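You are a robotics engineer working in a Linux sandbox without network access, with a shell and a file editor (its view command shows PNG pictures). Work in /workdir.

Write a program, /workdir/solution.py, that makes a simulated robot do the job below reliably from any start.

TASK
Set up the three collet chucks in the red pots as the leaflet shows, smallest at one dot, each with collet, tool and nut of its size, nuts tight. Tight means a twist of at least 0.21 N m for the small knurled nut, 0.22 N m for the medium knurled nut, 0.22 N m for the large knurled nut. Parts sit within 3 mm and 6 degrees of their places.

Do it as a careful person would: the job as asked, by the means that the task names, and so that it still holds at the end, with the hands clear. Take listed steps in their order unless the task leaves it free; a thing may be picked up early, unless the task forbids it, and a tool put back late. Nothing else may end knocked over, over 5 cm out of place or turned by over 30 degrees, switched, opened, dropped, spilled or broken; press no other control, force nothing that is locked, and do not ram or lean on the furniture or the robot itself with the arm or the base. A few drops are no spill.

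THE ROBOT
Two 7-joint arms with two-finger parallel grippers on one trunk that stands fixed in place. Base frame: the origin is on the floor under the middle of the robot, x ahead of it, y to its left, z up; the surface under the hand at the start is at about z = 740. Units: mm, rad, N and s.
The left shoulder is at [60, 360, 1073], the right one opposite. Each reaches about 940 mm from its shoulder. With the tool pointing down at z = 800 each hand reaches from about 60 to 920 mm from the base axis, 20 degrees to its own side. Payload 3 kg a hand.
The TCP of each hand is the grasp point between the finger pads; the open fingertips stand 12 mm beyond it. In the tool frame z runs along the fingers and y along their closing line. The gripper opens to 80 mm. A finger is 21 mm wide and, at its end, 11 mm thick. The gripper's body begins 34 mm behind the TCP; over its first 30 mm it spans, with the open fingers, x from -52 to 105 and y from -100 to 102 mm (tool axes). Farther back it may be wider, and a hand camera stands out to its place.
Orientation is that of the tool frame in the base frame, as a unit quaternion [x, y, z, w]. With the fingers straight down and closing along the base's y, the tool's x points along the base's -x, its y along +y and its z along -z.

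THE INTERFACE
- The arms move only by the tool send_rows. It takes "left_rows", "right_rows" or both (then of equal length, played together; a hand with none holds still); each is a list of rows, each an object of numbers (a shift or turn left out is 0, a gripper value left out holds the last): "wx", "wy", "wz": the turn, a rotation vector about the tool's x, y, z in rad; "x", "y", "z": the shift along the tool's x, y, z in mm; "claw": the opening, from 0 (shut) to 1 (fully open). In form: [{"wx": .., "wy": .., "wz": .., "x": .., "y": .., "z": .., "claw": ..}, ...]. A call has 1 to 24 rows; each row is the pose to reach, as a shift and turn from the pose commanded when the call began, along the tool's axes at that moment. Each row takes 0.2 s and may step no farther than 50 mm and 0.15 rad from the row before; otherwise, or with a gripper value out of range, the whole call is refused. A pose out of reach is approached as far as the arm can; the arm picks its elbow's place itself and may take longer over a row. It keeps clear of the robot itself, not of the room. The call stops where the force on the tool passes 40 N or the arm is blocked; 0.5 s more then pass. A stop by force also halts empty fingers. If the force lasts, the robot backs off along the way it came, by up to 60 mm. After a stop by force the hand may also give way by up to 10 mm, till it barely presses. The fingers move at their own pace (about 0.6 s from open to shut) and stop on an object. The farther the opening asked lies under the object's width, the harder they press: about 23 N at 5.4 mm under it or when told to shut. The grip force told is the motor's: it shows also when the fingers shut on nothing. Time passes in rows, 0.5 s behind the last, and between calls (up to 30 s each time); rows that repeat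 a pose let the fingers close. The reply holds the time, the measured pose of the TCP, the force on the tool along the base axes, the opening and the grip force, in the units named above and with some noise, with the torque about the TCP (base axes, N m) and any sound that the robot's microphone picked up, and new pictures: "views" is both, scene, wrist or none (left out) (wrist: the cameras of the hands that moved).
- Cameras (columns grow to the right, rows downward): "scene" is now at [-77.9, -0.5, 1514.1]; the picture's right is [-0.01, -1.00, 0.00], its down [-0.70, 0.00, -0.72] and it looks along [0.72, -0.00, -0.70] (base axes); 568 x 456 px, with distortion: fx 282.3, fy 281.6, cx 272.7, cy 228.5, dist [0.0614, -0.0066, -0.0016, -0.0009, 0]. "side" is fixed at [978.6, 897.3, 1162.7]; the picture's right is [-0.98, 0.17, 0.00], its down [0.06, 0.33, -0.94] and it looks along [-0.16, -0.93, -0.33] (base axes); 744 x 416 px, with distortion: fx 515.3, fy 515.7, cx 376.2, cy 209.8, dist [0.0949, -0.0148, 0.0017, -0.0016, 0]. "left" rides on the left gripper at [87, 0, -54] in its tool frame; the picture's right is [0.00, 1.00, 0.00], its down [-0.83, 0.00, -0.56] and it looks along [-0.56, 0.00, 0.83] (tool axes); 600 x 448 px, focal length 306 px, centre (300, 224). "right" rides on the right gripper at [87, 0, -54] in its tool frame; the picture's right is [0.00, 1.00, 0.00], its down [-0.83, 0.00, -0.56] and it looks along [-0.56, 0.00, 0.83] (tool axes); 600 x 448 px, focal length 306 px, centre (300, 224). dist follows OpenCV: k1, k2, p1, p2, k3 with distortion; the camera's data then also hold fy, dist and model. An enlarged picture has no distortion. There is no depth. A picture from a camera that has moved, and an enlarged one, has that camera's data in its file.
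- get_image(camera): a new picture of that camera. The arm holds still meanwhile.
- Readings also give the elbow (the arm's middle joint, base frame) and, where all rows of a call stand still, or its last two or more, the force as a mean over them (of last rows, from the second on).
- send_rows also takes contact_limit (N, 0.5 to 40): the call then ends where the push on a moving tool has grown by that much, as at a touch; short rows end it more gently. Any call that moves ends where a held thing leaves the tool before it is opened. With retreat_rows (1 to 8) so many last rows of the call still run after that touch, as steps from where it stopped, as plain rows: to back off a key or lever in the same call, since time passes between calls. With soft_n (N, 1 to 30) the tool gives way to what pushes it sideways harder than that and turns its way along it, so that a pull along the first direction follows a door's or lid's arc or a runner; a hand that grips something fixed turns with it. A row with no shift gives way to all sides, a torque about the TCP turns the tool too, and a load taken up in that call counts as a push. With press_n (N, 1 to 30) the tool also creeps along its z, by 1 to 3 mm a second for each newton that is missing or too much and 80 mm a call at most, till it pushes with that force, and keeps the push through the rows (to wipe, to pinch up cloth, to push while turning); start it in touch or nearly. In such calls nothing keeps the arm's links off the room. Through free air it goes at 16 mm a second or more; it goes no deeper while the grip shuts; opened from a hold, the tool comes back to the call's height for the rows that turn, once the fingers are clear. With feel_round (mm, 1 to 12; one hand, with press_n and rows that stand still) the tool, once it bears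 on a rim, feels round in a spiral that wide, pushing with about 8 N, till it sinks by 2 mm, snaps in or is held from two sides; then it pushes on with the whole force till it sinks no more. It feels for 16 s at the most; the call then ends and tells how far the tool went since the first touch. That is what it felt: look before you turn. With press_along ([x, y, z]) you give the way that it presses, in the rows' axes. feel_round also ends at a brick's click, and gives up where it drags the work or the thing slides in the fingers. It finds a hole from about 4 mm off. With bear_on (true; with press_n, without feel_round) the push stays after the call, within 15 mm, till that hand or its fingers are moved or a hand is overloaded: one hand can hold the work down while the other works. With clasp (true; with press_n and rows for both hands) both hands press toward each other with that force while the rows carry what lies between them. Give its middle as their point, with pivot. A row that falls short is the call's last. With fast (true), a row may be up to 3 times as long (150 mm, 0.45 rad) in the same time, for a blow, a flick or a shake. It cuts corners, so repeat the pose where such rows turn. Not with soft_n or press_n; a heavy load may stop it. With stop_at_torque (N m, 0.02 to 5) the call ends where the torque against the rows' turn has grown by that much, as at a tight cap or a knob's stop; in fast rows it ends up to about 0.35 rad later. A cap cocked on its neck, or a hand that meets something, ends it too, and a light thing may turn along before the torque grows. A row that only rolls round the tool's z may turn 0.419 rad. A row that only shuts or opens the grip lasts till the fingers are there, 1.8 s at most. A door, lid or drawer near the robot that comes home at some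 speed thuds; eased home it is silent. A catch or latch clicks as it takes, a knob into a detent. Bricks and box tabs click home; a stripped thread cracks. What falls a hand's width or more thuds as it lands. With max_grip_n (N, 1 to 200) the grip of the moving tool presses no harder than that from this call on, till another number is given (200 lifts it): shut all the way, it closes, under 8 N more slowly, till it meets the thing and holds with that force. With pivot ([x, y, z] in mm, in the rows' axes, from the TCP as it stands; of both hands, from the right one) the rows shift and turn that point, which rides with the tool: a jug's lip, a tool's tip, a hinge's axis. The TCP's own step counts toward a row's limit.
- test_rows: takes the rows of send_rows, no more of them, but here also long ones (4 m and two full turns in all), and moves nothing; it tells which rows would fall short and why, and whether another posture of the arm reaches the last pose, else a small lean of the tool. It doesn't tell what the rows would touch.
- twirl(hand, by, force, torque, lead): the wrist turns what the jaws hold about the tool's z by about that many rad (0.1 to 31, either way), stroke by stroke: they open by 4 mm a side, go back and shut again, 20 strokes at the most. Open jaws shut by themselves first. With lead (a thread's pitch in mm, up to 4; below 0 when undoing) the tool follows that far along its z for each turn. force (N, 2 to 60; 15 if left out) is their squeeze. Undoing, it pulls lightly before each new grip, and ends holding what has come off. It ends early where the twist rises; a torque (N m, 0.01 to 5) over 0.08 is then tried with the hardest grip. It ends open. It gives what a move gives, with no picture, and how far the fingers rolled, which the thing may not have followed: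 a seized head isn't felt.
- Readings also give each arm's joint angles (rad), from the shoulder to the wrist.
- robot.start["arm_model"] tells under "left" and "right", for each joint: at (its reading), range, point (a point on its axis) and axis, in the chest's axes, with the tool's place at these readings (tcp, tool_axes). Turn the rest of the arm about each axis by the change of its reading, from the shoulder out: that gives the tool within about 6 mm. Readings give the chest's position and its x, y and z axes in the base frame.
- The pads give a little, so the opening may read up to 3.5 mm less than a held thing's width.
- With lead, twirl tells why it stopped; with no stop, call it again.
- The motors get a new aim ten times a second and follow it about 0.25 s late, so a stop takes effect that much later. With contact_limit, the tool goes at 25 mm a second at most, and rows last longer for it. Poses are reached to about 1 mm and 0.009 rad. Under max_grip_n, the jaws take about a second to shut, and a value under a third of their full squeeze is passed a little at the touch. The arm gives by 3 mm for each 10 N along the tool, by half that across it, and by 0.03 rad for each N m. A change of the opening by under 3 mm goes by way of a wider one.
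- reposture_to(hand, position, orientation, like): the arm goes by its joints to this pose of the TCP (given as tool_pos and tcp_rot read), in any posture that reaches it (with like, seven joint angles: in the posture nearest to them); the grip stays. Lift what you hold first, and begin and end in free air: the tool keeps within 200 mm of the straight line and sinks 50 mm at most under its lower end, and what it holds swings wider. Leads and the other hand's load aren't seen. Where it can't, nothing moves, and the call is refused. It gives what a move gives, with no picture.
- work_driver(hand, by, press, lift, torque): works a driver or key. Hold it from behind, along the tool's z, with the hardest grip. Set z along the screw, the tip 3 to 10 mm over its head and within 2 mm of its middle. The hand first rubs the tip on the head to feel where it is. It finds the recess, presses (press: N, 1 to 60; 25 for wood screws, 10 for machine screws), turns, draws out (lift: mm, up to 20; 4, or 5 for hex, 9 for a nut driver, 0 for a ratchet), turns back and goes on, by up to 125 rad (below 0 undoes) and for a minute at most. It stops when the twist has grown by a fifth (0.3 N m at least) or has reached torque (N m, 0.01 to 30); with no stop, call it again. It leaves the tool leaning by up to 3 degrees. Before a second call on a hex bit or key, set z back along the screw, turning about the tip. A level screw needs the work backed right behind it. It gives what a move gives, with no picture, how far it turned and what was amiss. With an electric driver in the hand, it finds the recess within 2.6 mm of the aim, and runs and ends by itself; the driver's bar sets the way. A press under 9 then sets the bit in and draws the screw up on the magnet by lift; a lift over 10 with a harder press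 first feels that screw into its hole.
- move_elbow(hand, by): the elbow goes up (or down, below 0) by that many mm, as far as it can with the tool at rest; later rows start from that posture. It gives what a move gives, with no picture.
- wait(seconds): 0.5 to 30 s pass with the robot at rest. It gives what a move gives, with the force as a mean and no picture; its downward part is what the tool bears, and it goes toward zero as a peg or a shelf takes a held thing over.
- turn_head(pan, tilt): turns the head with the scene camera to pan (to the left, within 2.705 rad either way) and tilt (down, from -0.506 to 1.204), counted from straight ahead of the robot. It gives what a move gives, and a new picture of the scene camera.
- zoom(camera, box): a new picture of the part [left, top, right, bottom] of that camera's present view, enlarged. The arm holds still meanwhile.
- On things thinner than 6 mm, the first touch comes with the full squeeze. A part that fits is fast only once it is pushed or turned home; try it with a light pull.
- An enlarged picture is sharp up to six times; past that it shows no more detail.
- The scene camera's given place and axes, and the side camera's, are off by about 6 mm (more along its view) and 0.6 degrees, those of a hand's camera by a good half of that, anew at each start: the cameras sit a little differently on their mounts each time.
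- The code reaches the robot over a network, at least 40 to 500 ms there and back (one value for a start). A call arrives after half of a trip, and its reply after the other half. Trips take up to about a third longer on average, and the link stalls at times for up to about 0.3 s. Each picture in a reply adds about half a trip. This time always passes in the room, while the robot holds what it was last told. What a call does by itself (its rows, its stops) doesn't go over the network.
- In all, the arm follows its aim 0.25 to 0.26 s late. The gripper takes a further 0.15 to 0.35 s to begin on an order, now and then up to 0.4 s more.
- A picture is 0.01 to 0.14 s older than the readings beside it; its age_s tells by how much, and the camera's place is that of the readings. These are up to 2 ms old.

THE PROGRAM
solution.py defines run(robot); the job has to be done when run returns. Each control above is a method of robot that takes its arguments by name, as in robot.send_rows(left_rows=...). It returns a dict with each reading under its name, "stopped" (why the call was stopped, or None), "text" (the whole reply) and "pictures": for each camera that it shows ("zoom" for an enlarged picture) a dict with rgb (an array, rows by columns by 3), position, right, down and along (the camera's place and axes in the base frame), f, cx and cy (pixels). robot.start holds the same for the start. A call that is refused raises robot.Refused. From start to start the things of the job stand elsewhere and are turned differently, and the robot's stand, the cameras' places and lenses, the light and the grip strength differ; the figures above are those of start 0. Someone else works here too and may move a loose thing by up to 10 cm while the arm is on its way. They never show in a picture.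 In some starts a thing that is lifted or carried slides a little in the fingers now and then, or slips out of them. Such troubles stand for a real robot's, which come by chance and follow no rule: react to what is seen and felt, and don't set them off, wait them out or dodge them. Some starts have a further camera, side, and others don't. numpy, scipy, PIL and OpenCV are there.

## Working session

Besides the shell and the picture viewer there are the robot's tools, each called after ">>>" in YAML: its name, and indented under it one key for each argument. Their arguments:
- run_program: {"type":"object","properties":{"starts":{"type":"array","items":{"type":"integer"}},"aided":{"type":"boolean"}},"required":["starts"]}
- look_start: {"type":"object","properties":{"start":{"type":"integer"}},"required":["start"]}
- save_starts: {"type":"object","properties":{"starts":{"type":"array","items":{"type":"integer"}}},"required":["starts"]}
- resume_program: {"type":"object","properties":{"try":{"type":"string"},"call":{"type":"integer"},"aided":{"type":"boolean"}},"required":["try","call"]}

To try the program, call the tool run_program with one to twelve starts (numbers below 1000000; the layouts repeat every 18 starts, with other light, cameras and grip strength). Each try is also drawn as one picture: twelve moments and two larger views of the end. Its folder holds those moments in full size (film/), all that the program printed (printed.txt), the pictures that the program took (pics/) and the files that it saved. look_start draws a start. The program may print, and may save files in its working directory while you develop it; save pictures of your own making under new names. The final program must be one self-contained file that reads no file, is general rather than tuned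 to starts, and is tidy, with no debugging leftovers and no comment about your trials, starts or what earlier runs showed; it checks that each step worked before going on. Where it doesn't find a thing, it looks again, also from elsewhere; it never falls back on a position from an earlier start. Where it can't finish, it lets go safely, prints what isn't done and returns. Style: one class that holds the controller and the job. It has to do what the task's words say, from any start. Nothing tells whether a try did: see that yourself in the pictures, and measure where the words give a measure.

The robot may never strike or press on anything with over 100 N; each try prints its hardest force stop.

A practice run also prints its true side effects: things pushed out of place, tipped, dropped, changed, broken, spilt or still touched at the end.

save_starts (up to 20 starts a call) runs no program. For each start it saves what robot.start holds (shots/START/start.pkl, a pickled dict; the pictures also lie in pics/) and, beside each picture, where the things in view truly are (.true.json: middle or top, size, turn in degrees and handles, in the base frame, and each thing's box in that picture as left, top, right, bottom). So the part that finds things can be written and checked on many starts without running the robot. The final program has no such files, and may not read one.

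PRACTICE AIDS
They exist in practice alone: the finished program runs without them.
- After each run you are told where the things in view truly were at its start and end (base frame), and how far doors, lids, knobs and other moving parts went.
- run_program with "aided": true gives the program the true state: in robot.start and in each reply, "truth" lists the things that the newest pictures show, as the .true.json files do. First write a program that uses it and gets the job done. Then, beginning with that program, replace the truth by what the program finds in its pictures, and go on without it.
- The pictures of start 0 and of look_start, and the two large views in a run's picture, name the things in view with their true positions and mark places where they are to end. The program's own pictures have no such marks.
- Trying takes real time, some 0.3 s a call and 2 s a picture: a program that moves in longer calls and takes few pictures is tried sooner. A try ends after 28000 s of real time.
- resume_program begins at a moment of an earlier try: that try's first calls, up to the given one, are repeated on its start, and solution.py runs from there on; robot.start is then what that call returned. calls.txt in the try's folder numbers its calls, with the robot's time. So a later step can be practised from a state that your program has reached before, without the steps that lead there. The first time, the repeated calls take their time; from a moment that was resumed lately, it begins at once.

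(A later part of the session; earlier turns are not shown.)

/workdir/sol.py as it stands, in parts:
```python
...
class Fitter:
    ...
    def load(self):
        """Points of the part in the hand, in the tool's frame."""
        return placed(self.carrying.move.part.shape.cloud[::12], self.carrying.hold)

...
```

```bash
cd /workdir && cat src/z_debug.py dev/y8.py dev/fk.py dev/lib.py dev/ed.py
```

```text
# ======================================================================= DEBUG (dev only)
import pickle, time, traceback
NAMES={'chuck':['small collet chuck','medium collet chuck','large collet chuck'],'collet':[s+' gold collet' for s in SIZES],'tool':['black twist drill','silver edge finder','grey spot drill'],'nut':[s+' knurled nut' for s in SIZES]}
np.set_printoptions(linewidth=200,suppress=True,precision=2)
LIMIT=4200; TIGHTEN=(0,1,2); DROP={'tool'}; FAILCAL=0
class Dbg(Fitter):
    n=0; truth={}; t=0; k=0; calls=None; dropped=()
    def log(s,*a): print(f'[{s.n} {s.t:.0f}s]',*a,flush=True)
    def call(s,name,**a):
        if s.t>LIMIT: raise RuntimeError('time limit')
        s.calls=s.calls or open('log.txt','w',1)
        if s.armed is not None and name=='send_rows' and 'contact_limit' not in a:
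            h=[k for k in a if k.endswith('_rows')][0]
            if s.armed<len(a[h]):
                for row in a[h][s.armed:]: row['claw']=min(s.state[h[:-5]+'_finger_gap']/80+.12,1)
                a[h]=a[h][:s.armed+3]; s.armed=None; s.call(name,**a); s.log('DROP at',s.stance(h[:-5])); s.grip(h[:-5],0); raise Trouble('dropped for practice')
            s.armed-=len(a[h])
        r=super().call(name,**a); s.n+=1; s.t=r.get('time_s',s.t)
        if r.get('truth'): s.truth={**s.truth,**{t['name']:t for t in r['truth']}}
        h=a.get('hand') or ([k for k in a if k.endswith('_rows')] or ['     '])[0][:-5]
        if name=='test_rows':
            if 'fall short' in r['text']: s.log('TEST',r['text'][:100])
        elif h:
            print(s.n,f'{s.t:.0f}',name,h,len(a.get(h+'_rows',())),a.get('contact_limit',''),s.stance(h),r[h+'_contact_force'],r[h+'_finger_gap'],r[h+'_grip_force'],r[h+'_joint angles'],r[h+'_elbow'],r['stopped'] or '',*[l for l in r['text'].split('\n') if 'sound' in l or 'heard' in l],file=s.calls)
            if 'stop_at_torque' in a: s.log('  stroke',a['stop_at_torque'],bool(r['stopped']),r[h+'_moment'][2],s.truth and [s.truth[n]['yaw'] for n in NAMES['nut']])
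            elif name=='twirl' or 'feel_round' in a or r['stopped'] and 'as much as was asked' not in r['stopped'] and 'amount asked' not in r['stopped']:
                s.log('  ',name,str(r['stopped'])[:100],r[h+'_tool_pos'],r[h+'_contact_force'],r[h+'_finger_gap'],r['text'].split('rolled')[-1][:24].replace('\n',' ')*(name=='twirl'))
        return r
    def follow(s,hand,*corners,**o):
        r=super().follow(hand,*corners,**o); e=s.stance(hand)-corners[-1]
        if not r and (abs(e[:3]).max()>4 or abs(e[3:]).max()>.04): s.log('SHORT',hand,corners[-1],e,s.state[hand+'_joint angles'])
        return r
    def err(s,part,pose):
        t=s.truth.get(NAMES[part.kind][part.size]); c=pose.foot+pose.axis*part.shape.length/2
        o=f'{c.round()} t{np.degrees(np.arccos(np.clip(pose.axis[2],-1,1))):.0f} m{getattr(pose,"match",0):.2f}'
        if t: o+=f' E{(c-t["centre"]).round(1)} tt{t["tilt"]}'
        if getattr(pose,'slots',None) is not None: o+=f' sl {np.degrees(pose.slots):.0f}'+(f'/{(t["yaw"]+90)%180:.0f}' if t else '')
        return o
    def dump(s,tag,**d):
        s.k+=1
        d.update(mount=s.mount,pots=s.pots,holes=s.holes,row=s.row,truth=s.truth,heights=s.heights.astype(np.float16),poses={k:p.pose for k,p in s.parts.items()},
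                 firsts={k:p.first for k,p in s.parts.items()},done={k:p.done for k,p in s.parts.items()},state={k:v for k,v in s.state.items() if k.startswith(tuple(HANDS))},spotlist=[dict(vars(p),shape=None) for p in s.spots])
        import gzip; pickle.dump(d,gzip.open(f'd{s.n:04d}_{tag}.pkl.gz','wb',1))
    def view(s,hand,picture,gap=80.,shrink=1.):
        v=super().view(hand,picture,gap,shrink); v.picture,v.gap=picture,gap; return v
    def pics(s,shots): return [(v[0].hand,{k:x for k,x in v[0].picture.items()},v[0].gap) for v in shots]
    def refine_mounts(s,views):
        if len(views)==12: return super().refine_mounts(views)
        s.dump('calib',views=s.pics([[v] for v in views]),weight=s.mount_weight,ground=s.ground,bench=s.bench,leaflet=s.leaflet)
        super().refine_mounts(views)
    def find_spots(s,v):
        super().find_spots(v)
        if SURVEY_HEIGHTS.index(s.survey_height)<FAILCAL: raise Trouble('practice failure')
    def read_dots(s,v):
        super().read_dots(v); s.log('dots',s.pots.ravel())
    def shoot(s,*a):
        s.shot=super().shoot(*a); return s.shot
    def mark_changes(s,v):
        s.dump('survey',views=s.pics([[x] for x in v])); super().mark_changes(v)
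    def try_spots(s,kind,spots):
        s.log('spots',kind,' '.join(f'({p.place[0]:.0f},{p.place[1]:.0f}){getattr(p.pose,"merit",0):.0f}' for p in spots),'| true',[s.truth[n]['centre'] for n in NAMES[kind] if n in s.truth]); super().try_spots(kind,spots)
    def inspect(s,spot,parts,lengthwise=None):
        t=time.process_time(); shots,poses=super().inspect(spot,parts,lengthwise)
        s.dump('insp',spot=spot,keys=[(p.kind,p.size) for p in parts],shots=s.pics(shots),fits=poses,lengthwise=lengthwise)
        if len(parts)>1 or not poses[0]: s.log('insp',parts[0].kind,spot.round(),' '.join(f'{p.size}:{q.match:.2f}/{q.merit:.0f}' for p,q in zip(parts,poses) if q),f'cpu {time.process_time()-t:.1f}')
        return shots,poses
    def accept(s,part,pose,shots):
        super().accept(part,pose,shots); s.log(' =',part.name,s.err(part,pose))
    def plan(s,part,takes=None,**o):
        t=time.process_time(); m=super().plan(part,takes,**o)
        if not m: return s.log('NOPLAN',part.name)
        s.log('REPLAN' if takes else 'TIGHTPLAN' if o else 'PLAN',part.name,m.hand,m.key[1:],m.take,m.put,round(m.open),round(m.release),f'cost {m.cost:.1f} cpu {time.process_time()-t:.1f}'); return m
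    def pinch(s,move):
        try: gap=super().pinch(move)
        except Trouble:
            s.dump('last',key=(move.part.kind,move.part.size),shots=s.pics([s.shot])); raise
        s.log(' took',s.state[move.hand+'_finger_gap'],s.state[move.hand+'_grip_force'],'N'); return gap
    def fit_hold(s,shot,part,pose,pads,closing,swings):
        seen=super().fit_hold(shot,part,pose,pads,closing,swings)
        s.dump('hold',key=(part.kind,part.size),shots=s.pics([shot]),fits=[pose,seen],tool=s.tool(shot[0].hand),pads=pads,swings=swings)
        s.log(' hold',s.err(part,pose),'| seen',s.err(part,seen)); return seen
    def let_go(s,m):
        s.log(' let go',s.stance(m.hand)); super().let_go(m)
    def wring(s,*a):
        n=s.n; r=super().wring(*a); s.log('  wring',r,(s.n-n)//4,'strokes'); return r
    def tighten(s,part):
        def ang(): return s.truth[NAMES['nut'][part.size]]['yaw']-s.truth[NAMES['chuck'][part.size]]['yaw'] if s.truth else 0
        if part.size in TIGHTEN:
            if not hasattr(part,'y0'): part.y0=ang()
            super().tighten(part); s.log('TIGHT',part.name,'phi',wrap(part.y0-ang(),360))
        else: part.done=True
    armed=None
    def carry(s,move):
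        if move.part.kind in DROP and move.part.name not in s.dropped:
            s.dropped+=(move.part.name,); s.armed=np.random.randint(2,20)
        try: return super().carry(move)
        finally: s.armed=None
    def plan_escape(s,part):
        t=time.process_time(); m=super().plan_escape(part); s.log('ESCAPE',part.name,m.hand,m.take,m.sidle,m.put,round(m.open),f'cpu {time.process_time()-t:.1f}'); return m
    def set_up(s,kind):
        for p in s.parts.values():
            if p.kind==kind and getattr(s,'bad',{}).get(p.size):
                p.done=True; p.pose=Record(foot=np.array(s.truth[NAMES[kind][p.size]]['centre'])-UP*p.shape.length/2,axis=UP)
        try: super().set_up(kind)
        except Trouble:
            if not DROP: raise
            s.bad=getattr(s,'bad',{})
            for p in s.parts.values():
                if p.kind==kind and not p.done: s.log('FAILED',p.name,s.truth[NAMES[kind][p.size]]['centre'],s.truth[NAMES[kind][p.size]]['tilt']); s.bad[p.size]=p.done=True
def run(robot):
    d=Dbg(robot)
    try: d.run()
    except Exception as e: print(traceback.format_exc() if 'time limit' not in str(e) else 'TIME')
    print(' '*2100); import resource; print('END',resource.getrusage(0).ru_maxrss>>10,'MB',d.n,d.t,''.join('+' if p.done else '-' for p in d.parts.values()))
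from lib import *
ims=[]
for run,n,k in (('037_start84',976,0),('037_start10',806,2),('037_start75',791,1),('037_start61',944,0)):
    F,d=scene(run,n); F.table_colour=table_colour(run); p=F.parts['tool',k]; p.pose=d['fits'][0]; F.chart()
    ims.append(cv2.resize(hmap(F,np.array([720,F.middle(p)[1]]),260,.77),(400,400)))
    for s in d['shots'][:1]:
        im=s[1]['rgb'][...,::-1]; ims.append(cv2.resize((255*(im/255.)**.7).astype(np.uint8)[:,76:-76],(400,400),interpolation=cv2.INTER_AREA))
sheet(ims,4)
from lib import *
import re,ast
AM=pickle.load(open('/workdir/shots/0/start.pkl','rb'))['arm_model']; CH=np.array([0,0,1073.])
def fk(h,q):
    m=AM[h]; R,t=np.eye(3),np.zeros(3); P=[];A=[]
    for p,a,at,x in zip(m['point'],m['axis'],m['at'],q):
        p,a=R@p+t,R@unit(np.array(a)); P.append(p+CH); A.append(a); r=turn(a*(x-at)); R,t=r@R,r@(t-p)+p
    return np.array(P),np.array(A),R@m['tcp']+t+CH
def rows(f):
    for l in open(f):
        m=re.match(r'(\d+) (\d+) (\w+) (left|right) \d+ \S* ?\[([^\]]*)\] (\[[^\]]*\]) (\S+) (\S+) (\[[^\]]*\])(.*)',l)
        if m: yield int(m[1]),m[3],m[4],np.array(m[5].split(),float),ast.literal_eval(m[9]),m[10]
if __name__=='__main__':
  for run in ('027_start1','037_start84'):
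    for n,name,h,st,q,rest in rows(f'/workdir/runs/{run}/log.txt'):
        if 'forearm' not in rest: continue
        F,d=scene(run,n); P,A,tcp=fk(h,q); w,e=P[4],P[3]; ax=unit(A[4]*np.sign(A[4]@(w-e))); side=A[5]*np.sign(A[5][1]); up=np.cross(ax,side)
        arm=F.posture(h,st[None]); print(n,h,'tcp err',tcp-st[:3],'wrist',w,'model',arm.wrist[0]-w,'q5',q[4],'room',F.headroom(h,st[None],80,TIGHT))
        pts=np.vstack([placed(p.shape.cloud,p.pose) for p in F.parts.values() if p.pose]); 
        u=unit(w-e); s=np.clip((pts-e)@u,0,393); dd=np.linalg.norm(pts-e-s[:,None]*u,axis=1); i=dd.argmin()
        s2=np.clip((w-pts)@ax,0,384); d2=np.linalg.norm(pts-w+s2[:,None]*ax,axis=1); j=d2.argmin()
        print('     line',pts[i],round(dd[i]),round(393-s[i]),'| axis',pts[j],round(d2[j]),'link5 frame (back,side,up)',np.array([-ax,side,up])@(pts[j]-w))
import sys,glob,gzip,pickle,time,types,numpy as np,cv2
sys.path.insert(0,'/workdir'); sys.path.insert(0,'/workdir/dev')
import sol
from sol import *
np.set_printoptions(linewidth=200,suppress=True,precision=2)
NAMES={'chuck':['small collet chuck','medium collet chuck','large collet chuck'],'collet':[s+' gold collet' for s in SIZES],'tool':['black twist drill','silver edge finder','grey spot drill'],'nut':[s+' knurled nut' for s in SIZES]}
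def ld(f): return pickle.load(gzip.open(f))
def new():
    return Fitter(types.SimpleNamespace(start={}))
def calib(run):
    d=ld(glob.glob(f'/workdir/runs/{run}/d*_calib.pkl.gz')[0]); F=new()
    F.mount,F.mount_weight=d['mount'],d['weight']
    for k in ('pots','holes','row','ground','bench','leaflet'): setattr(F,k,d[k])
    F.chart()
    return F,[F.view(*v) for v in d['views']],d
def stages(F,h,p,gap,spot):
    depth=(spot-np.array(p['position']))@np.array(p['along'])
    return [F.view(h,p,gap,max(p['f']/depth/q,1)) for q in (.8,1.6,3.4)]
def crop(F,view,shape,pose,half=None,size=320,edges=False,pts=None):
    c=pose.foot+pose.axis*shape.length/2; eye,ax=view.eye,view.axes
    half=half or shape.length*.5+shape.radius*.7
    h=view.f*half/((c-eye)@ax[:,2]); u=F.project(view,c); k=size/(2*h)
    M=np.array([[k,0,size/2-k*u[0]],[0,k,size/2-k*u[1]]])
    src=view.rgb[...,::-1] if not edges else cv2.cvtColor((np.hypot(view.edges[...,0],view.edges[...,1])*255).clip(0,255).astype(np.uint8),cv2.COLOR_GRAY2BGR)
    im=cv2.warpAffine(np.ascontiguousarray(src),M,(size,size),flags=cv2.INTER_CUBIC)
    if not edges: im=(255*(im/255.)**.7).astype(np.uint8)
    if pts is not False:
        P=F.outline(view,shape,pose)[0] if pts is None else pts
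        for q in F.project(view,P)*k+M[:,2]: cv2.circle(im,(int(q[0]*8),int(q[1]*8)),7,(0,255,0) if not edges else (0,0,255),-1,cv2.LINE_AA,3)
    return im
def sheet(ims,cols,f='/workdir/tmp/a.png'):
    ims=list(ims)
    while len(ims)%cols: ims.append(0*ims[0])
    cv2.imwrite(f,np.vstack([np.hstack(ims[i:i+cols]) for i in range(0,len(ims),cols)]))
def ringmap(F,items,rs,zs,shape=None):
    """items: (view,pose). mean edge support of circles (r,z): far half and near half"""
    out=np.zeros((2,len(zs),len(rs))); cnt=np.zeros(2)
    for v,pose in items:
        s=v.eye-pose.foot; t=unit(s-(s@pose.axis)*pose.axis); n=np.cross(pose.axis,t)
        for half,angs in enumerate((np.radians(np.linspace(80,280,30)),np.radians(np.linspace(-80,80,24)))):
            rad=np.cos(angs)[:,None]*t+np.sin(angs)[:,None]*n; tan=np.cross(pose.axis,rad)
            P=pose.foot+zs[:,None,None,None]*pose.axis+rs[None,:,None,None]*rad
            u=F.project(v,P); d=unit(F.project(v,P+.1*tan)-u); f=F.sample(v.edges,u.reshape(len(zs),-1,2)).reshape(*u.shape[:3],3)
            out[half]+=(f[...,0]*(d[...,1]**2-d[...,0]**2)-f[...,1]*2*d[...,0]*d[...,1]).mean(2); cnt[half]+=1
    return out/cnt[:,None,None]
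def ringpeaks(M,rs,zs,least=.2):
    for nm,m in zip(('far','near'),M):
        m=m.astype(np.float32); i,j=np.nonzero((m>=cv2.dilate(m,np.ones((13,7))))&(m>least)); o=np.argsort(-zs[i])
        print('  ',nm,' '.join(f'({rs[b]:.1f},{zs[a]:.1f}){m[a,b]*100:.0f}' for a,b in zip(i[o],j[o])))
def cases(pattern):
    for run in sorted(glob.glob('/workdir/runs/'+pattern)):
        c=ld(glob.glob(run+'/d*_calib.pkl.gz')[0])
        for f in sorted(glob.glob(run+'/d*_insp.pkl.gz')):
            d=ld(f); F=new(); F.mount=d['mount']
            for k in ('ground','bench','leaflet'): setattr(F,k,c[k])
            for k in ('pots','holes','row'): setattr(F,k,d[k])
            for k,p in d['poses'].items(): F.parts[k].pose=p
            d['name']=f[14:-12]; yield F,d
def getstages(F,d): return list(zip(*[stages(F,*s,d['spot']) for s in d['shots']]))
import os
def recal(run):
    F,V,d=calib(run); F.refine_mounts(V); F.read_dots(V[12:]); pickle.dump((F.mount,F.pots,F.row),open(f'/workdir/tmp/m_{run}.pkl','wb')); return F
_cases=cases
def cases(pattern):
    for F,d in _cases(pattern):
        f=f'/workdir/tmp/m_{d["name"].split("/")[0]}.pkl'
        if os.path.exists(f): F.mount,F.pots,F.row=pickle.load(open(f,'rb'))
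        yield F,d
def holds(pattern):
    for run in sorted(glob.glob('/workdir/runs/'+pattern)):
        for f in sorted(glob.glob(run+'/d*_hold.pkl.gz')):
            d=ld(f); F=new(); F.mount=d['mount']; F.heights=d['heights'].astype(np.float32); d['name']=f[14:-12]
            part=F.parts[d['key']]; p=d['fits'][0]
            yield F,d,part,stages(F,*d['shots'][0],p.foot+p.axis*part.shape.length/2)
def scene(run,n=-1):
    """Fitter restored from the n-th insp dump (or the last one at/before call n if n>40)."""
    c=ld(glob.glob(f'/workdir/runs/{run}/d*_calib.pkl.gz')[0]); fs=sorted(glob.glob(f'/workdir/runs/{run}/d*_insp.pkl.gz'))
    f=[f for f in fs if int(f.split('/d')[-1][:4])<=n][-1] if n>40 else fs[n]
    d=ld(f); F=new(); F.mount=d['mount']; F.state=d['state']
    for k in ('ground','bench','leaflet'): setattr(F,k,c[k])
    for k in ('pots','holes','row'): setattr(F,k,d[k])
    for k,p in d['poses'].items(): F.parts[k].pose=p; F.parts[k].first=d['firsts'][k]; F.parts[k].done=d['done'][k]
    F.spots=[Record(**dict(s,shape=F.parts[s['kind'],1].shape)) for s in d['spotlist']]
    F.reachable=lambda *a:True; F.chart(); return F,d
def hmap(F,c,half=160,k=1.5):
    x,y=np.meshgrid(np.arange(-half,half,1/k),np.arange(-half,half,1/k))
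    h=F.layers[0][F.cells(np.dstack([c[0]-y,c[1]-x]))]
    return cv2.applyColorMap((np.sqrt(h/270)*255).clip(0,255).astype(np.uint8),cv2.COLORMAP_TURBO)
def scatter(x,y,c=None,name='',w=380,h=300):
    im=np.full((h,w,3),255,np.uint8); x0,x1,y0,y1=x.min(),x.max(),y.min(),y.max()
    for i in range(len(x)): cv2.circle(im,(int(30+(x[i]-x0)/(x1-x0)*(w-40)),int(h-20-(y[i]-y0)/(y1-y0)*(h-40))),1,(255,0,0) if c is None or c[i]>0 else (0,0,255),-1)
    cv2.putText(im,f'{name} x {x0:.2f}..{x1:.2f} y {y0:.2f}..{y1:.2f}',(4,12),0,.4,(0,0,0)); 
    if y0<0<y1: yy=int(h-20+y0/(y1-y0)*(h-40)); cv2.line(im,(0,yy),(w,yy),(0,160,0))
    return im
_tc={}
def table_colour(run):
    if run not in _tc:
        d=ld(glob.glob(f'/workdir/runs/{run}/d*_calib.pkl.gz')[0]); F=new()
        for k in (0,6): F.view(*d['views'][k])
        _tc[run]=F.table_colour
    return dict(_tc[run])
_cases2,_holds=cases,holds
def cases(pattern):
    for F,d in _cases2(pattern):
        F.table_colour=table_colour(d['name'].split('/')[0]); yield F,d
def holds(pattern):
    for run in sorted(glob.glob('/workdir/runs/'+pattern)):
        for f in sorted(glob.glob(run+'/d*_hold.pkl.gz')):
            d=ld(f); F=new(); F.mount=d['mount']; F.heights=d['heights'].astype(np.float32); d['name']=f[14:-12]
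            part=F.parts[d['key']]; p=d['fits'][0]; F.table_colour=table_colour(run.split('/')[-1])
            yield F,d,part,stages(F,*d['shots'][0],p.foot+p.axis*part.shape.length/2)
def edit(f,*pairs):
    f='/workdir/src/'+f; s=open(f).read()
    for a,b in pairs:
        assert s.count(a)==1,(f,a,s.count(a))
        s=s.replace(a,b)
    open(f,'w').write(s)
def between(f,a,b,new):
    f='/workdir/src/'+f; s=open(f).read(); i=s.index(a); j=s.index(b,i) if b else len(s)
    open(f,'w').write(s[:i]+new+s[j:])
```

```bash
cd /workdir && ./build.sh && cd dev && export OMP_NUM_THREADS=1 OPENBLAS_NUM_THREADS=1 && timeout 300 python y8.py && cat y5.py brief.sh odd.sh; cat ../src/c_see.py | sed -n 1,120p
```

```text
from lib import *
F,d=scene('036_start9',855); F.ground[F.ground==np.float32(11.4)]=10; p=F.parts['tool',0]
ax=heading(np.radians(99.)); p.pose=Record(foot=np.array([604.3,45,753.9])-ax*33,axis=ax,slots=None); print(F.pots,F.row)
F.spots=[]; F.chart(p,(False,True,True))
t=F.options(p,p.pose,dodges=DODGES); print(sum(map(len,t.values())))
for h in HANDS:
    P=sorted(F.pinches(p,h),key=lambda x:x.cost); print(h,len(P))
    for m in P[:6]: print('   ',round(float(m.cost),1),m.take,m.sidle,round(float(m.open)))
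#!/bin/sh
# brief.sh RUN_START : condensed log
grep -v "^ *$" /workdir/runs/$1/printed.txt | grep -v " hold \| let go\| took \|TEST\|dropped for\| spots .*  |" | sed 's/  */ /g; s/ cpu [0-9.]*//; s/| true.*//' | awk '{k=$0; sub(/^\[[0-9]+ [0-9]+s\]/,"",k); if(k!=p) print; p=k}' | cut -c1-${2:-170}
#!/bin/sh
# odd.sh RUN : everything out of the ordinary
for f in /workdir/runs/$1_start*/printed.txt; do echo "== ${f#/workdir/runs/}" $(grep TIGHT\  $f | sed 's/.*phi//' | tr '\n' ' ') $(grep " took" $f | head -1 | awk '{print $(NF-1)}')N; grep "again\|SHORT\|stopped in\|NOPLAN\|ESCAPE\|REPLAN\|Giving\|Not done\|Error\|TIME\|FAILED\|NUDGE" $f | sed 's/  */ /g; s/; the commanded pose.*//' | cut -c1-${2:-150}; done
    # ---------------------------------------------------------------- pictures and outlines

    def view(self, hand, picture, gap=80., shrink=1.):
        """A picture with its camera, the pixels clear of the fingers, its colours and its field of edges.

        Colours are judged against the blue of the table, which also outlines shiny parts better than their shading.
        """
        rgb = cv2.resize(np.ascontiguousarray(picture['rgb']), None, fx=1 / shrink, fy=1 / shrink,
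                         interpolation=cv2.INTER_AREA)
        axes = Rotation.from_matrix(np.stack([picture[k] for k in ('right', 'down', 'along')], 1)).as_matrix()
        view = Record(hand=hand, rgb=rgb, told_axes=axes, told_eye=np.array(picture['position'], float),
                      f=picture['f'] / shrink, centre=np.array([picture['cx'], picture['cy']]) / shrink - .5)
        x, y = np.meshgrid(*[(np.arange(n) - c) / view.f for n, c in zip(rgb.shape[1::-1], view.centre)])
        view.clear = ((y < .26) | (abs(x) < gap / 235 - .012)).astype(np.float32)
        smooth = cv2.GaussianBlur(rgb.astype(np.float32), (0, 0), .7)
        blue = (smooth[..., 2] > 1.35 * smooth[..., 0]) & (smooth[..., 2] > 35)
        if blue.mean() > .15:
            self.table_colour[hand] = np.median(smooth[blue], 0)
        view.tone = smooth * np.float32(TABLE_COLOUR / self.table_colour[hand])
        view.bare = np.clip((view.tone[..., 2] / (view.tone[..., 0] + 12) - 1.15) / .2, 0, 1)
        shading = self.edge_field(smooth, (.025 * cv2.blur(smooth.mean(2), (5, 5))) ** 2 + .5)
        border = self.edge_field(cv2.GaussianBlur(view.bare, (0, 0), .7), .02)
        stronger = np.linalg.norm(border, axis=2) > np.linalg.norm(shading, axis=2)
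        view.edges = np.dstack([np.where(stronger[..., None], border, shading), np.ones_like(view.clear)])
        view.edges *= view.clear[..., None]
        self.remount([view], self.mount)
        return view

    @staticmethod
    def edge_field(image, faint):
        """Edges as vectors at twice their normal's angle, of length near one where they stand out."""
        gx, gy = (np.atleast_3d(cv2.Sobel(image, -1, *order, scale=.125)) for order in ((1, 0), (0, 1)))
        field = np.dstack([(gx * gx - gy * gy).mean(2), 2 * (gx * gy).mean(2)])
        strength = np.linalg.norm(field, axis=2)
        return field / (cv2.dilate(strength, np.ones((5, 5), np.uint8)) + 6 * np.median(strength) + faint)[..., None]

    def remount(self, views, mount):
        """Corrects the told camera poses by the shift and turn of each hand's camera on its mount."""
        self.mount = mount
        for view in views:
            view.eye = view.told_eye + view.told_axes @ mount[view.hand][:3]
            view.axes = view.told_axes @ turn(mount[view.hand][3:])

    @staticmethod
    def project(view, points):
        local = (points - view.eye) @ view.axes
        return view.centre + view.f * local[..., :2] / np.maximum(local[..., 2:], 1.)

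    @staticmethod
    def sample(image, pixels):
        return cv2.remap(image, np.ascontiguousarray(pixels, np.float32), None, cv2.INTER_LINEAR)

    @staticmethod
    def unhidden(shape, points, eye):
        """Which points on the solid the eye sees, all in the solid's own frame."""
        probes = points[:, None] + unit(eye - points)[:, None] * np.geomspace(.8, shape.length, 16)[:, None]
        rows = np.clip(probes[..., 2] * 4 + 4.5, 0, shape.inside.shape[0] - 1).astype(int)
        columns = np.minimum(np.hypot(probes[..., 0], probes[..., 1]) * 4 + .5, shape.inside.shape[1] - 1)
        return ~shape.inside[rows, columns.astype(int)].any(1)

    def outline(self, view, shape, pose):
        """The visible rims and limbs of a solid: points, and tangents as long as the share of each."""
        sight = view.eye - pose.foot
        rise = sight @ pose.axis
        toward = unit(sight - rise * pose.axis + 1e-6)
        frame, away = np.stack([toward, np.cross(pose.axis, toward), pose.axis]), sight @ toward
        r, z, angle, share = shape.rings.T
        c, s = np.cos(angle), np.sin(angle)
        points, tangents = [np.c_[r * c, r * s, z]], [np.c_[-s, c, 0 * c] * share[:, None]]
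        r, z, slope, side, share = shape.limbs.T
        c = (r + (rise - z) * slope) / max(away, 1e-3)
        s, exists = side * np.sqrt(np.maximum(1 - c * c, 0)), abs(c) < 1
        points = np.vstack(points + [np.c_[r * c, r * s, z][exists]])
        tangents = np.vstack(tangents + [(np.c_[slope * c, slope * s, 1 + 0 * c] * share[:, None])[exists]])
        seen = self.unhidden(shape, points, np.array([away, 0, rise]))
        points, tangents = pose.foot + points[seen] @ frame, tangents[seen] @ frame
        seen = self.in_sight(points, view.eye)
        return points[seen], tangents[seen]

    def in_sight(self, points, eye):
        """Which points are not hidden from an eye by the things on the height map."""
        probes = points[..., None, :] + unit(eye - points)[..., None, :] * np.geomspace(2, 120, 10)[:, None]
        return (probes[..., 2] > TABLE + self.heights[self.cells(probes)] - 1).all(-1)

    def trace(self, view, points, tangents):
        """Pixels, normals and lengths (in mm across the line of sight) of a drawn outline."""
        pixels = self.project(view, points)
        along = self.project(view, points + .1 * tangents) - pixels
        sight = unit(points - view.eye)
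        return pixels, unit(along)[:, ::-1] * (1, -1), np.linalg.norm(np.cross(tangents, sight), axis=1)

    def support(self, views, draw, shifts=np.zeros((1, 3))):
        """For each shift of an outline: the length of it that lies on edges, and the length in view."""
        found, total = np.zeros(len(shifts)), np.full(len(shifts), 1e-6)
        for view in views:
            points, tangents = draw(view)
            if len(points):
                pixels, normal, length = self.trace(view, points, tangents)
                middle = points.mean(0)
                moved = self.project(view, middle + shifts) - self.project(view, middle)
                field = self.sample(view.edges, pixels + moved[:, None])
                doubled = np.c_[normal[:, 0] ** 2 - normal[:, 1] ** 2, 2 * normal[:, 0] * normal[:, 1]]
                found += field[..., 0] @ (doubled[:, 0] * length) + field[..., 1] @ (doubled[:, 1] * length)
                total += field[..., 2] @ length
        return found, total

    def misfits(self, view, points, tangents, reach):
        """Distances in pixels to the nearest edges, their change per mm of motion, and their weights."""
        pixels, normal, length = self.trace(view, points, tangents)
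        steps = np.arange(-np.ceil(2 * reach + 1), np.ceil(2 * reach + 1) + 1)
        field = self.sample(view.edges, pixels[:, None] + steps[:, None] * normal[:, None])
        nx, ny = normal[:, :1], normal[:, 1:]
        response = field[..., 0] * (nx * nx - ny * ny) + field[..., 1] * 2 * nx * ny
        before, at, after = response[:, :-2], response[:, 1:-1], response[:, 2:]
        offset = steps[1:-1] + (after - before) / np.maximum(2 * (2 * at - before - after), 1e-6)
        merit = np.where((at > before) & (at >= after) & (at > .15), at / (1 + (offset / reach) ** 2) ** 2, 0)
        best = np.arange(len(points)), merit.argmax(1)
        depth = (points - view.eye) @ view.axes[:, 2]
        slant = ((pixels - view.centre) * normal).sum(1) / view.f
        gradient = (np.c_[normal, -slant] @ view.axes.T) * (view.f / depth)[:, None]
```

View /workdir/tmp/a.png

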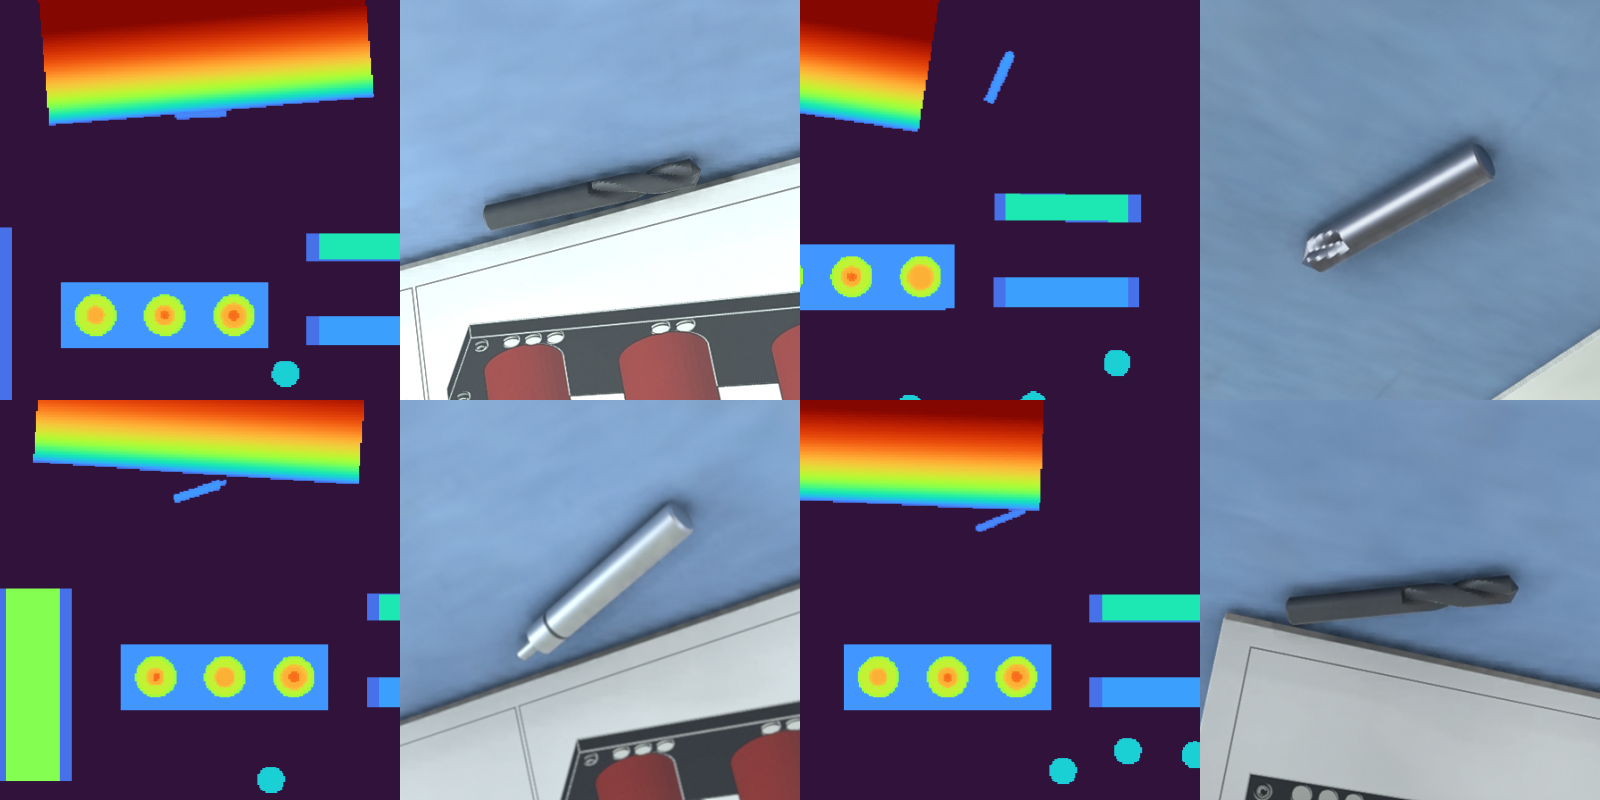

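```bash
cd /workdir && ls runs/037_start84/film | head -20; sh dev/brief.sh 037_start84 150 | sed -n '/spots tool\|small tool/,$p' | head -70; cd dev; OMP_NUM_THREADS=1 timeout 300 python fk.py
```

```text
00_0s.png
01_47s.png
02_112s.png
03_180s.png
04_283s.png
05_432s.png
06_658s.png
07_811s.png
08_1003s.png
09_1233s.png
10_1639s.png
11_1948s.png
[373 520s] spots tool (660,-180)176 (660,-236)163 (660,-124)114 (570,190)0 
[384 534s] insp tool [ 660. -180. 778.] 2:0.55/19
[395 548s] insp tool [ 660. -236. 778.] 0:0.46/11
[406 562s] insp tool [ 660. -124. 778.] 1:0.54/34
[406 562s] = large tool [ 660. -180. 781.] t0 m0.55 E[-0. 0.1 0. ] tt0
[406 562s] = small tool [ 660. -236. 778.] t0 m0.46 E[-0.4 -0. 0. ] tt0
[406 562s] = medium tool [ 660. -124. 780.] t0 m0.54 E[-0.4 -0.1 0. ] tt0
[407 562s] PLAN small tool right (0, -5, None) [ 659.8 -236.18 796.24 2.62 -0.09 -0. ] [570.39 189.76 889.24 1.05 -0.09 -0. ] 24 24 cost 0.7
[418 578s] DROP at [613. -17.4 932.1 1.8 -0.08 0. ]
[431 596s] insp tool [ 660. -236. 778.]
[431 596s] spots tool (570,190)0 
[442 612s] insp tool [570. 190. 871.]
[498 694s] spots tool (799,44)0 (660,-236)-72 (570,190)0 (570,100)0 (570,10)0 
[513 721s] insp tool [799. 44. 773.] 0:0.71/72
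[513 721s] = small tool [800. 44. 745.] t90 m0.71 E[-0.3 -0.6 0.6] tt90
[513 721s] NOPLAN small tool
[514 721s] ESCAPE small tool left [798.64 44.11 755.67 0.27 -0.35 0. ] [-0. -0. -0.] [ 441.08 -186.27 755.67 -3.39 -0.35 0. ] 72
the fingers missed the small tool; trying again
[535 760s] insp tool [800. 44. 745.]
[535 760s] spots tool (570,190)0 
[546 775s] insp tool [570. 190. 871.]
[600 853s] spots tool (827,58)0 (660,-236)-67 (570,190)0 (570,100)0 (570,10)0 
[602 861s] SHORT right [ 350. -520. 1080. 0.6 0. 0. ] [ 2.4 -1. 5. 0.01 -0. 0. ] [-0.67, -0.703, 0.148, 2.674, 0.105, 1.169, -1.208]
[615 880s] insp tool [827. 58. 773.] 0:0.52/38 2:0.55/37
[615 880s] = small tool [830. 63. 742.] t90 m0.52 E[-0.5 0.6 -2. ] tt90
[615 880s] NOPLAN small tool
[616 880s] ESCAPE small tool left [810.78 62.65 756.52 -3.14 0.55 0. ] [18. -0.03 -0. ] [ 438.53 -190.85 758.57 -2.62 0.55 0. ] 72
[618 890s] send_rows stopped in row 1 (left hand): the arm was blocked (forearm on something outside); the commanded pose [810.8, 62.5, 799.6] [0.9, 0
the left hand did not get through: stopped in row 1 (left hand): the arm was blocked (forearm on something outside); the commanded pose is now the mea
[633 910s] = small tool [830. 63. 742.] t90 m0.53 E[-0.6 0.9 -1.8] tt90
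[637 921s] PLAN medium tool right (0, 0, None) [ 659.57 -124.14 800.25 0.52 -0. 0. ] [570.14 100.56 889.25 0.52 -0. 0. ] 26 26 cost 0.7
[647 937s] DROP at [639.9 -76.2 874.5 0.52 -0. 0. ]
[661 954s] insp tool [ 660. -124. 780.]
[661 954s] spots tool (570,100)0 
[672 969s] insp tool [570. 100. 867.]
[727 1050s] spots tool (721,4)0 (660,-236)-70 (660,-124)-77 (570,100)0 (570,10)0 (570,190)0 
[738 1066s] insp tool [721. 4. 773.] 1:0.60/69
[738 1066s] = medium tool [720. 6. 746.] t90 m0.60 E[ 0.2 -0.2 0.5] tt90
[741 1080s] PLAN medium tool left (0, 90, None) [707.14 16.59 752.81 -0.69 0. 0. ] [ 425.28 -194.5 752.8 0.52 -0. 0. ] 26 26 cost 11.0
[743 1086s] SHORT left [707.14 16.59 831.32 -0.69 0. 0. ] [ 2.06 4.31 -0.32 0. 0. -0. ] [0.14, 0.937, 0.468, 1.358, -0.461, 0.96, 0.021]
[772 1124s] = medium tool [ 437. -181. 746.] t88 m0.63 E[ 0.1 -0.1 1. ] tt90
[773 1124s] PLAN medium tool left (0, -50, None) [ 420.61 -190.49 756.72 -2.62 0.66 -0. ] [572.3 101.8 888.09 -2.62 -0.87 0. ] 26 26 cost 4.6
[805 1170s] = medium tool [570. 100. 869.] t0 m0.49 E[ 0.1 -0.2 0. ] tt0
[808 1177s] PLAN large tool right (0, 0, None) [ 659.95 -179.9 802.25 0.52 -0. 0. ] [569.8 9.92 889.25 0.52 -0. 0. ] 28 28 cost 0.8
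[838 1219s] = large tool [570. 10. 868.] t0 m0.44 E[ 0. -0.7 0. ] tt0
[841 1226s] ESCAPE small tool left [811.25 62.99 755.67 -0. -0.35 0. ] [18. -0.04 0. ] [ 440.97 -185.44 757.6 -2.62 -0.35 0. ] 72
[843 1233s] SHORT left [811.25 62.99 795.67 -0. -0.35 0. ] [-2.05 -4.69 2.53 -0. 0.01 -0.01] [0.527, 1.066, -0.185, 1.23, 0.035, 0.539, 0.431]
the fingers missed the small tool; trying again
[868 1256s] = small tool [831. 54. 744.] t89 m0.41 E[-1.9 0.8 -0.4] tt90
[868 1256s] NOPLAN small tool
[871 1256s] ESCAPE small tool left [811.55 53.54 756.36 0.02 -0.5 0. ] [18. 0.28 0. ] [438.76 145.36 757.42 -2.08 -0.5 0. ] 72
[872 1266s] send_rows stopped in row 8 (left hand): the arm was blocked (forearm on something outside); the commanded pose [815.3, 55.2, 802.4] [0.2, 
the left hand did not get through: stopped in row 8 (left hand): the arm was blocked (forearm on something outside); the commanded pose is now the mea
[887 1276s] = small tool [827. 56. 753.] t101 m0.33 E[-5.8 3.1 8.6] tt90
[887 1276s] NOPLAN small tool
[888 1276s] ESCAPE small tool left [808.66 57.91 761.84 -0.07 -0.2 -0.15] [17.95 -1.31 0. ] [ 440.76 -185.73 762.29 -2.17 -0.2 -0.15] 72
the fingers missed the small tool; trying again
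[913 1309s] = small tool [832. 54. 744.] t90 m0.42 E[-1.4 0.9 -0.1] tt90
[913 1309s] NOPLAN small tool
[919 1309s] ESCAPE small tool left [818.11 53.15 756.5 0.06 -0.5 0. ] [11.98 0.66 0. ] [438.7 145.39 758.1 -2.04 -0.5 0. ] 72
[920 1320s] send_rows stopped in row 9 (left hand): the arm was blocked (forearm on something outside); the commanded pose [823.5, 49.9, 816.4] [-0.1,
the left hand did not get through: stopped in row 9 (left hand): the arm was blocked (forearm on something outside); the commanded pose is now the mea
[935 1331s] = small tool [831. 54. 743.] t91 m0.41 E[-1.6 0.9 -0.9] tt90
[939 1331s] ESCAPE small tool left [811.82 53.88 756.36 0. -0.5 0. ] [18. 0.05 0. ] [ 438.44 -186. 757.77 0. -0.5 0. ] 72
[940 1337s] send_rows stopped in row 9 (left hand): the arm was blocked (forearm on something outside); the commanded pose [818.9, 52.2, 815.4] [0.0, 
the left hand did not get through: stopped in row 9 (left hand): the arm was blocked (forearm on something outside); the commanded pose is now the mea
[955 1348s] = small tool [832. 54. 743.] t91 m0.39 E[-1.2 0.6 -1.4] tt90
[955 1348s] NOPLAN small tool
[960 1348s] ESCAPE small tool left [812.21 53.52 756.36 0.01 -0.5 0. ] [18. 0.1 0. ] [ 438.44 -186.01 758.09 0.01 -0.5 0. ] 72
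[961 1358s] send_rows stopped in row 8 (left hand): the arm was blocked (forearm on something outside); the commanded pose [817.8, 52.8, 815.3] [0.5, 
934 right tcp err [-0.02 -0.09 -0.52] wrist [ 688.96 -130.42  931.24] model [  6.72 -12.24   4.44] q5 -0.037 room [-0.37]
     line [672.53 -56.03 855.59] 107 0 | axis [672.53 -56.03 855.59] 107 link5 frame (back,side,up) [-48.01  90.64 -31.72]
618 left tcp err [ 0.16 -0.63  0.75] wrist [649.33 124.77 943.52] model [11.4  11.52  6.5 ] q5 -0.382 room [43.08]
     line [578.66 104.17 866.41] 106 6 | axis [579.1  102.86 866.41] 107 link5 frame (back,side,up) [-13.63 -86.15 -61.24]
872 left tcp err [-0.6   0.03 -0.73] wrist [655.77 100.57 954.27] model [ 9.29 14.11  4.6 ] q5 0.002 room [41.12]
     line [572.11  99.77 904.  ] 88 42 | axis [572.11  99.77 904.  ] 94 link5 frame (back,side,up) [ 24.48 -44.65 -83.27]
920 left tcp err [0.58 0.52 0.51] wrist [658.57  94.42 962.75] model [11.2  15.93  6.31] q5 -0.028 room [47.53]
     line [572.11  99.77 904.  ] 95 44 | axis [572.11  99.77 904.  ] 102 link5 frame (back,side,up) [ 25.39 -48.08 -89.43]
940 left tcp err [-0.03  0.07 -0.54] wrist [654.49  99.76 960.88] model [10.32 16.39  5.38] q5 -0.035 room [50.8]
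     line [572.11  99.77 904.  ] 93 38 | axis [572.11  99.77 904.  ] 98 link5 frame (back,side,up) [ 19.94 -48.72 -85.14]
961 left tcp err [-0.54 -0.09 -0.21] wrist [653.74 100.09 962.11] model [10.88 15.17  5.6 ] q5 -0.04 room [50.71]
     line [572.11  99.77 904.  ] 93 36 | axis [572.11  99.77 904.  ] 99 link5 frame (back,side,up) [ 18.29 -49.08 -85.41]
983 left tcp err [0.57 0.9  0.33] wrist [658.73  99.24 959.67] model [ 8.82 14.    4.21] q5 -0.038 room [42.84]
     line [572.11  99.77 904.  ] 94 43 | axis [572.11  99.77 904.  ] 100 link5 frame (back,side,up) [ 25.03 -50.01 -86.46]
1005 left tcp err [-0.08  0.14  0.16] wrist [659.06  95.58 962.65] model [11.16 15.9   6.04] q5 -0.047 room [43.39]
     line [572.11  99.77 904.  ] 95 44 | axis [572.11  99.77 904.  ] 102 link5 frame (back,side,up) [ 25.42 -50.38 -88.5 ]
1064 right tcp err [0.2  0.3  0.27] wrist [641.7  -60.4  973.69] model [-4.23  1.6  -3.  ] q5 -1.417 room [52.45]
     line [574.31   6.23 898.5 ] 121 0 | axis [574.31   6.23 898.5 ] 121 link5 frame (back,side,up) [-43.97 106.92  35.62]
1085 left tcp err [0.05 0.06 0.38] wrist [658.14 119.9  963.71] model [3.59 2.91 2.1 ] q5 -0.557 room [59.45]
     line [571.75 100.95 904.  ] 102 31 | axis [572.11  99.77 904.  ] 106 link5 frame (back,side,up) [ 11.46 -93.66 -49.66]
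```

View /workdir/runs/037_start84/film/09_1233s.png

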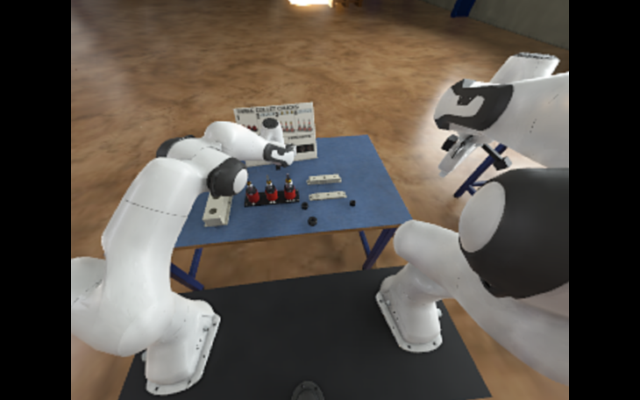

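```bash
cd /workdir && python -c "
import pickle,numpy as np
np.set_printoptions(suppress=True,precision=3)
s=pickle.load(open('shots/0/start.pkl','rb'))
for h in ('left','right'):
    print(h)
    for k,v in s['arm_model'][h].items(): print(' ',k,v)
"; for i in 0 1 2 3 4 5 6 7 8 9 10 11 12 13 14 15 16 17; do ls shots/$i/pics | grep -c side.png; done | tr '\n' ' '
```

```text
left
  at [0.31433, 0.35395, 0.04992, 1.69925, -0.01955, 1.08891, 0.37036]
  range [[-2.86234, 2.86234], [-1.72788, 1.72788], [-2.86234, 2.86234], [0.10472, 3.03687], [-2.86234, 2.86234], [-0.57596, 3.12414], [-3.64774, 2.07694]]
  point [[60.0, 360.0, 0.0], [60.0, 360.0, 0.0], [164.1, 326.1, 296.4], [236.4, 298.3, 267.9], [589.8, 162.8, 163.0], [589.8, 162.8, 163.0], [671.8, 131.0, 56.0]]
  axis [[0.0, 0.0, -1.0], [0.3092, 0.951, 0.0], [-0.3296, 0.1072, -0.938], [0.3534, 0.9353, -0.0173], [-0.8261, 0.3207, 0.4634], [0.3619, 0.9322, 0.0], [-0.0001, 0.0, 1.0]]
  slides [False, False, False, False, False, False, False]
  tcp [671.9, 131.0, -44.0]
  tool_axes [[-1.0, 0.0, -0.0001], [0.0, 1.0, 0.0], [0.0001, 0.0, -1.0]]
right
  at [0.09809, -0.4119, 0.10751, 2.6255, 0.05376, 0.92694, 0.16441]
  range [[-2.86234, 2.86234], [-1.72788, 1.72788], [-2.86234, 2.86234], [0.10472, 3.03687], [-2.86234, 2.86234], [-0.57596, 3.12414], [-3.64774, 2.07694]]
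  point [[60.0, -360.0, 0.0], [60.0, -360.0, 0.0], [-65.9, -372.4, 289.6], [8.0, -356.2, 322.4], [359.0, -293.5, 157.6], [359.0, -293.5, 157.6], [445.8, -279.1, 50.6]]
  axis [[0.0, 0.0, 1.0], [-0.0979, 0.9952, 0.0], [-0.3984, -0.0392, 0.9164], [-0.1952, 0.9798, -0.043], [0.7887, 0.1308, -0.6007], [-0.1636, 0.9865, 0.0], [-0.0005, -0.0001, -1.0]]
  slides [False, False, False, False, False, False, False]
  tcp [445.7, -279.2, -49.4]
  tool_axes [[-1.0, 0.0001, 0.0005], [0.0001, 1.0, -0.0001], [-0.0005, -0.0001, -1.0]]
1 1 1 1 1 1 1 1 1 1 1 1 1 1 1 1 1 1 
```

```bash
cd /workdir && cat dev/slips.py | head -30; cd dev; timeout 200 python slips.py | tail -70
```

```text
import glob,re
for f in sorted(glob.glob('/workdir/runs/02[5-9]*/printed.txt')):
    L=open(f).read().split('\n'); lg=open(f.replace('printed','log')).read().split('\n')
    for i,l in enumerate(L):
        if 'trying again' in l and ('held thing left' in l or 'has left the f' in l):
            pl=[x for x in L[:i] if 'PLAN ' in x or 'ESCAPE' in x][-1]; name=re.search(r'(small|medium|large) \w+',pl).group(0)
            took=[x for x in L[:i] if ' took' in x][-1]; n0=int(took[1:].split()[0])
            nxt=[x for x in L[i:] if '= '+name in x or 'FAILED '+name in x][:1]
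            seq=[x for x in lg if x and x.split()[0].isdigit() and int(x.split()[0])>=n0]
            k=[j for j,x in enumerate(seq) if 'left the tool' in x or float(re.findall(r'\] ([-\d.]+) ',x)[0])<2][0]
            p=lambda x:re.search(r'\[(.*?)\]',x).group(1).split()[:3]
            print(f[14:-12],name,'| took',p(seq[0]),seq[0].split()[1],'lost',k,p(seq[k]),seq[k].split()[1],'|',re.sub(' +',' ',nxt[0].split(name)[1])[:28] if nxt else '')
025_start12 medium chuck | took ['720.2', '227.7', '828.8'] 240 lost 1 ['721.1', '226.6', '898.3'] 243 |  [717. 221. 791.] t0 m0.42 E
025_start12 medium tool | took ['659.6', '-123.5', '800.'] 634 lost 2 ['595.3', '34.', '937.7'] 637 |  [679. -31. 750.] t90 m0.29 
026_start10 large tool | took ['709.6', '-179.7', '803.'] 1227 lost 1 ['709.5', '-180.5', '832.2'] 1228 |  [ 710. -181. 781.] t0 m0.41
026_start10 medium tool | took ['527.3', '-379.6', '755.8'] 1374 lost 2 ['571.4', '-127.1', '889.1'] 1378 |  [778. 189. 745.] t90 m0.43 
026_start14 small collet | took ['682.2', '138.5', '758.8'] 1039 lost 1 ['681.8', '137.9', '789.1'] 1041 |  [727. 80. 748.] t82 m0.52 E
026_start2 large chuck | took ['480.', '98.4', '828.'] 280 lost 8 ['620.7', '-140.3', '868.8'] 294 |  [ 620. -140. 806.] t0 m0.42
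027_start11 medium chuck | took ['581.2', '74.7', '828.'] 483 lost 1 ['581.3', '73.3', '918.'] 486 |  [556. 92. 771.] t62 m0.44 E
027_start11 large nut | took ['425.7', '-161.2', '765.'] 2827 lost 2 ['516.4', '-44.5', '948.3'] 2831 |  [ 570. -133. 761.] t90 m0.3
027_start11 large nut | took ['379.8', '84.5', '762.7'] 3022 lost 2 ['457.1', '18.4', '909.2'] 3026 |  [422. 40. 761.] t90 m0.34 E
027_start6 medium collet | took ['608.9', '-200.9', '761.1'] 1116 lost 2 ['537.7', '-212.6', '827.'] 1120 |  [ 656. -140. 750.] t82 m0.5
027_start9 medium chuck | took ['705.7', '443.5', '828.'] 570 lost 1 ['705.7', '443.6', '915.5'] 572 |  [704. 443. 791.] t0 m0.46 E
027_start9 large chuck | took ['410.5', '-29.5', '772.9'] 891 lost 1 ['410.8', '-29.3', '831.5'] 893 |  [442. -40. 762.] t74 m0.45 
027_start9 small tool | took ['433.4', '-56.', '756.3'] 1977 lost 1 ['433.', '-56.1', '786.3'] 1978 |  [440. -72. 745.] t90 m0.60 
028_start21 small tool | took ['709.8', '-335.9', '796.3'] 581 lost 2 ['621.6', '88.8', '940.4'] 587 |  [796. -24. 744.] t90 m0.70 
028_start21 large nut | took ['532.8', '-312.3', '764.3'] 1566 lost 2 ['619.2', '-90.5', '951.2'] 1570 |  [ 594. -156. 751.] t0 m0.45
028_start24 medium nut | took ['465.4', '-117.4', '765.1'] 1109 lost 2 ['519.5', '-56.9', '933.7'] 1113 |  [375. 68. 751.] t180 m0.38 
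028_start24 large nut | took ['468.3', '-328.4', '764.3'] 1540 lost 1 ['467.2', '-327.5', '793.7'] 1543 |  [ 465. -341. 751.] t0 m0.51
029_start38 large chuck | took ['478.8', '98.7', '828.4'] 600 lost 2 ['592.5', '-94.', '953.2'] 607 |  [511. 46. 791.] t0 m0.43 E[
029_start38 small collet | took ['461.4', '98.', '758.5'] 1200 lost 2 ['491.6', '86.5', '813.8'] 1204 |  [-186.0, 127.0, 8.0] 82
029_start38 medium tool | took ['686.1', '93.2', '753.8'] 1648 lost 3 ['486.2', '-107.5', '849.7'] 1657 |  [510. -37. 746.] t90 m0.47 
029_start38 medium nut | took ['507.6', '-191.5', '764.9'] 2290 lost 2 ['562.5', '-117.8', '900.3'] 2293 |  [ 526. -148. 751.] t0 m0.42
029_start43 medium chuck | took ['513.2', '-48.1', '774.3'] 560 lost 2 ['563.4', '-27.7', '934.'] 567 |  [597. -47. 772.] t74 m0.42 
```

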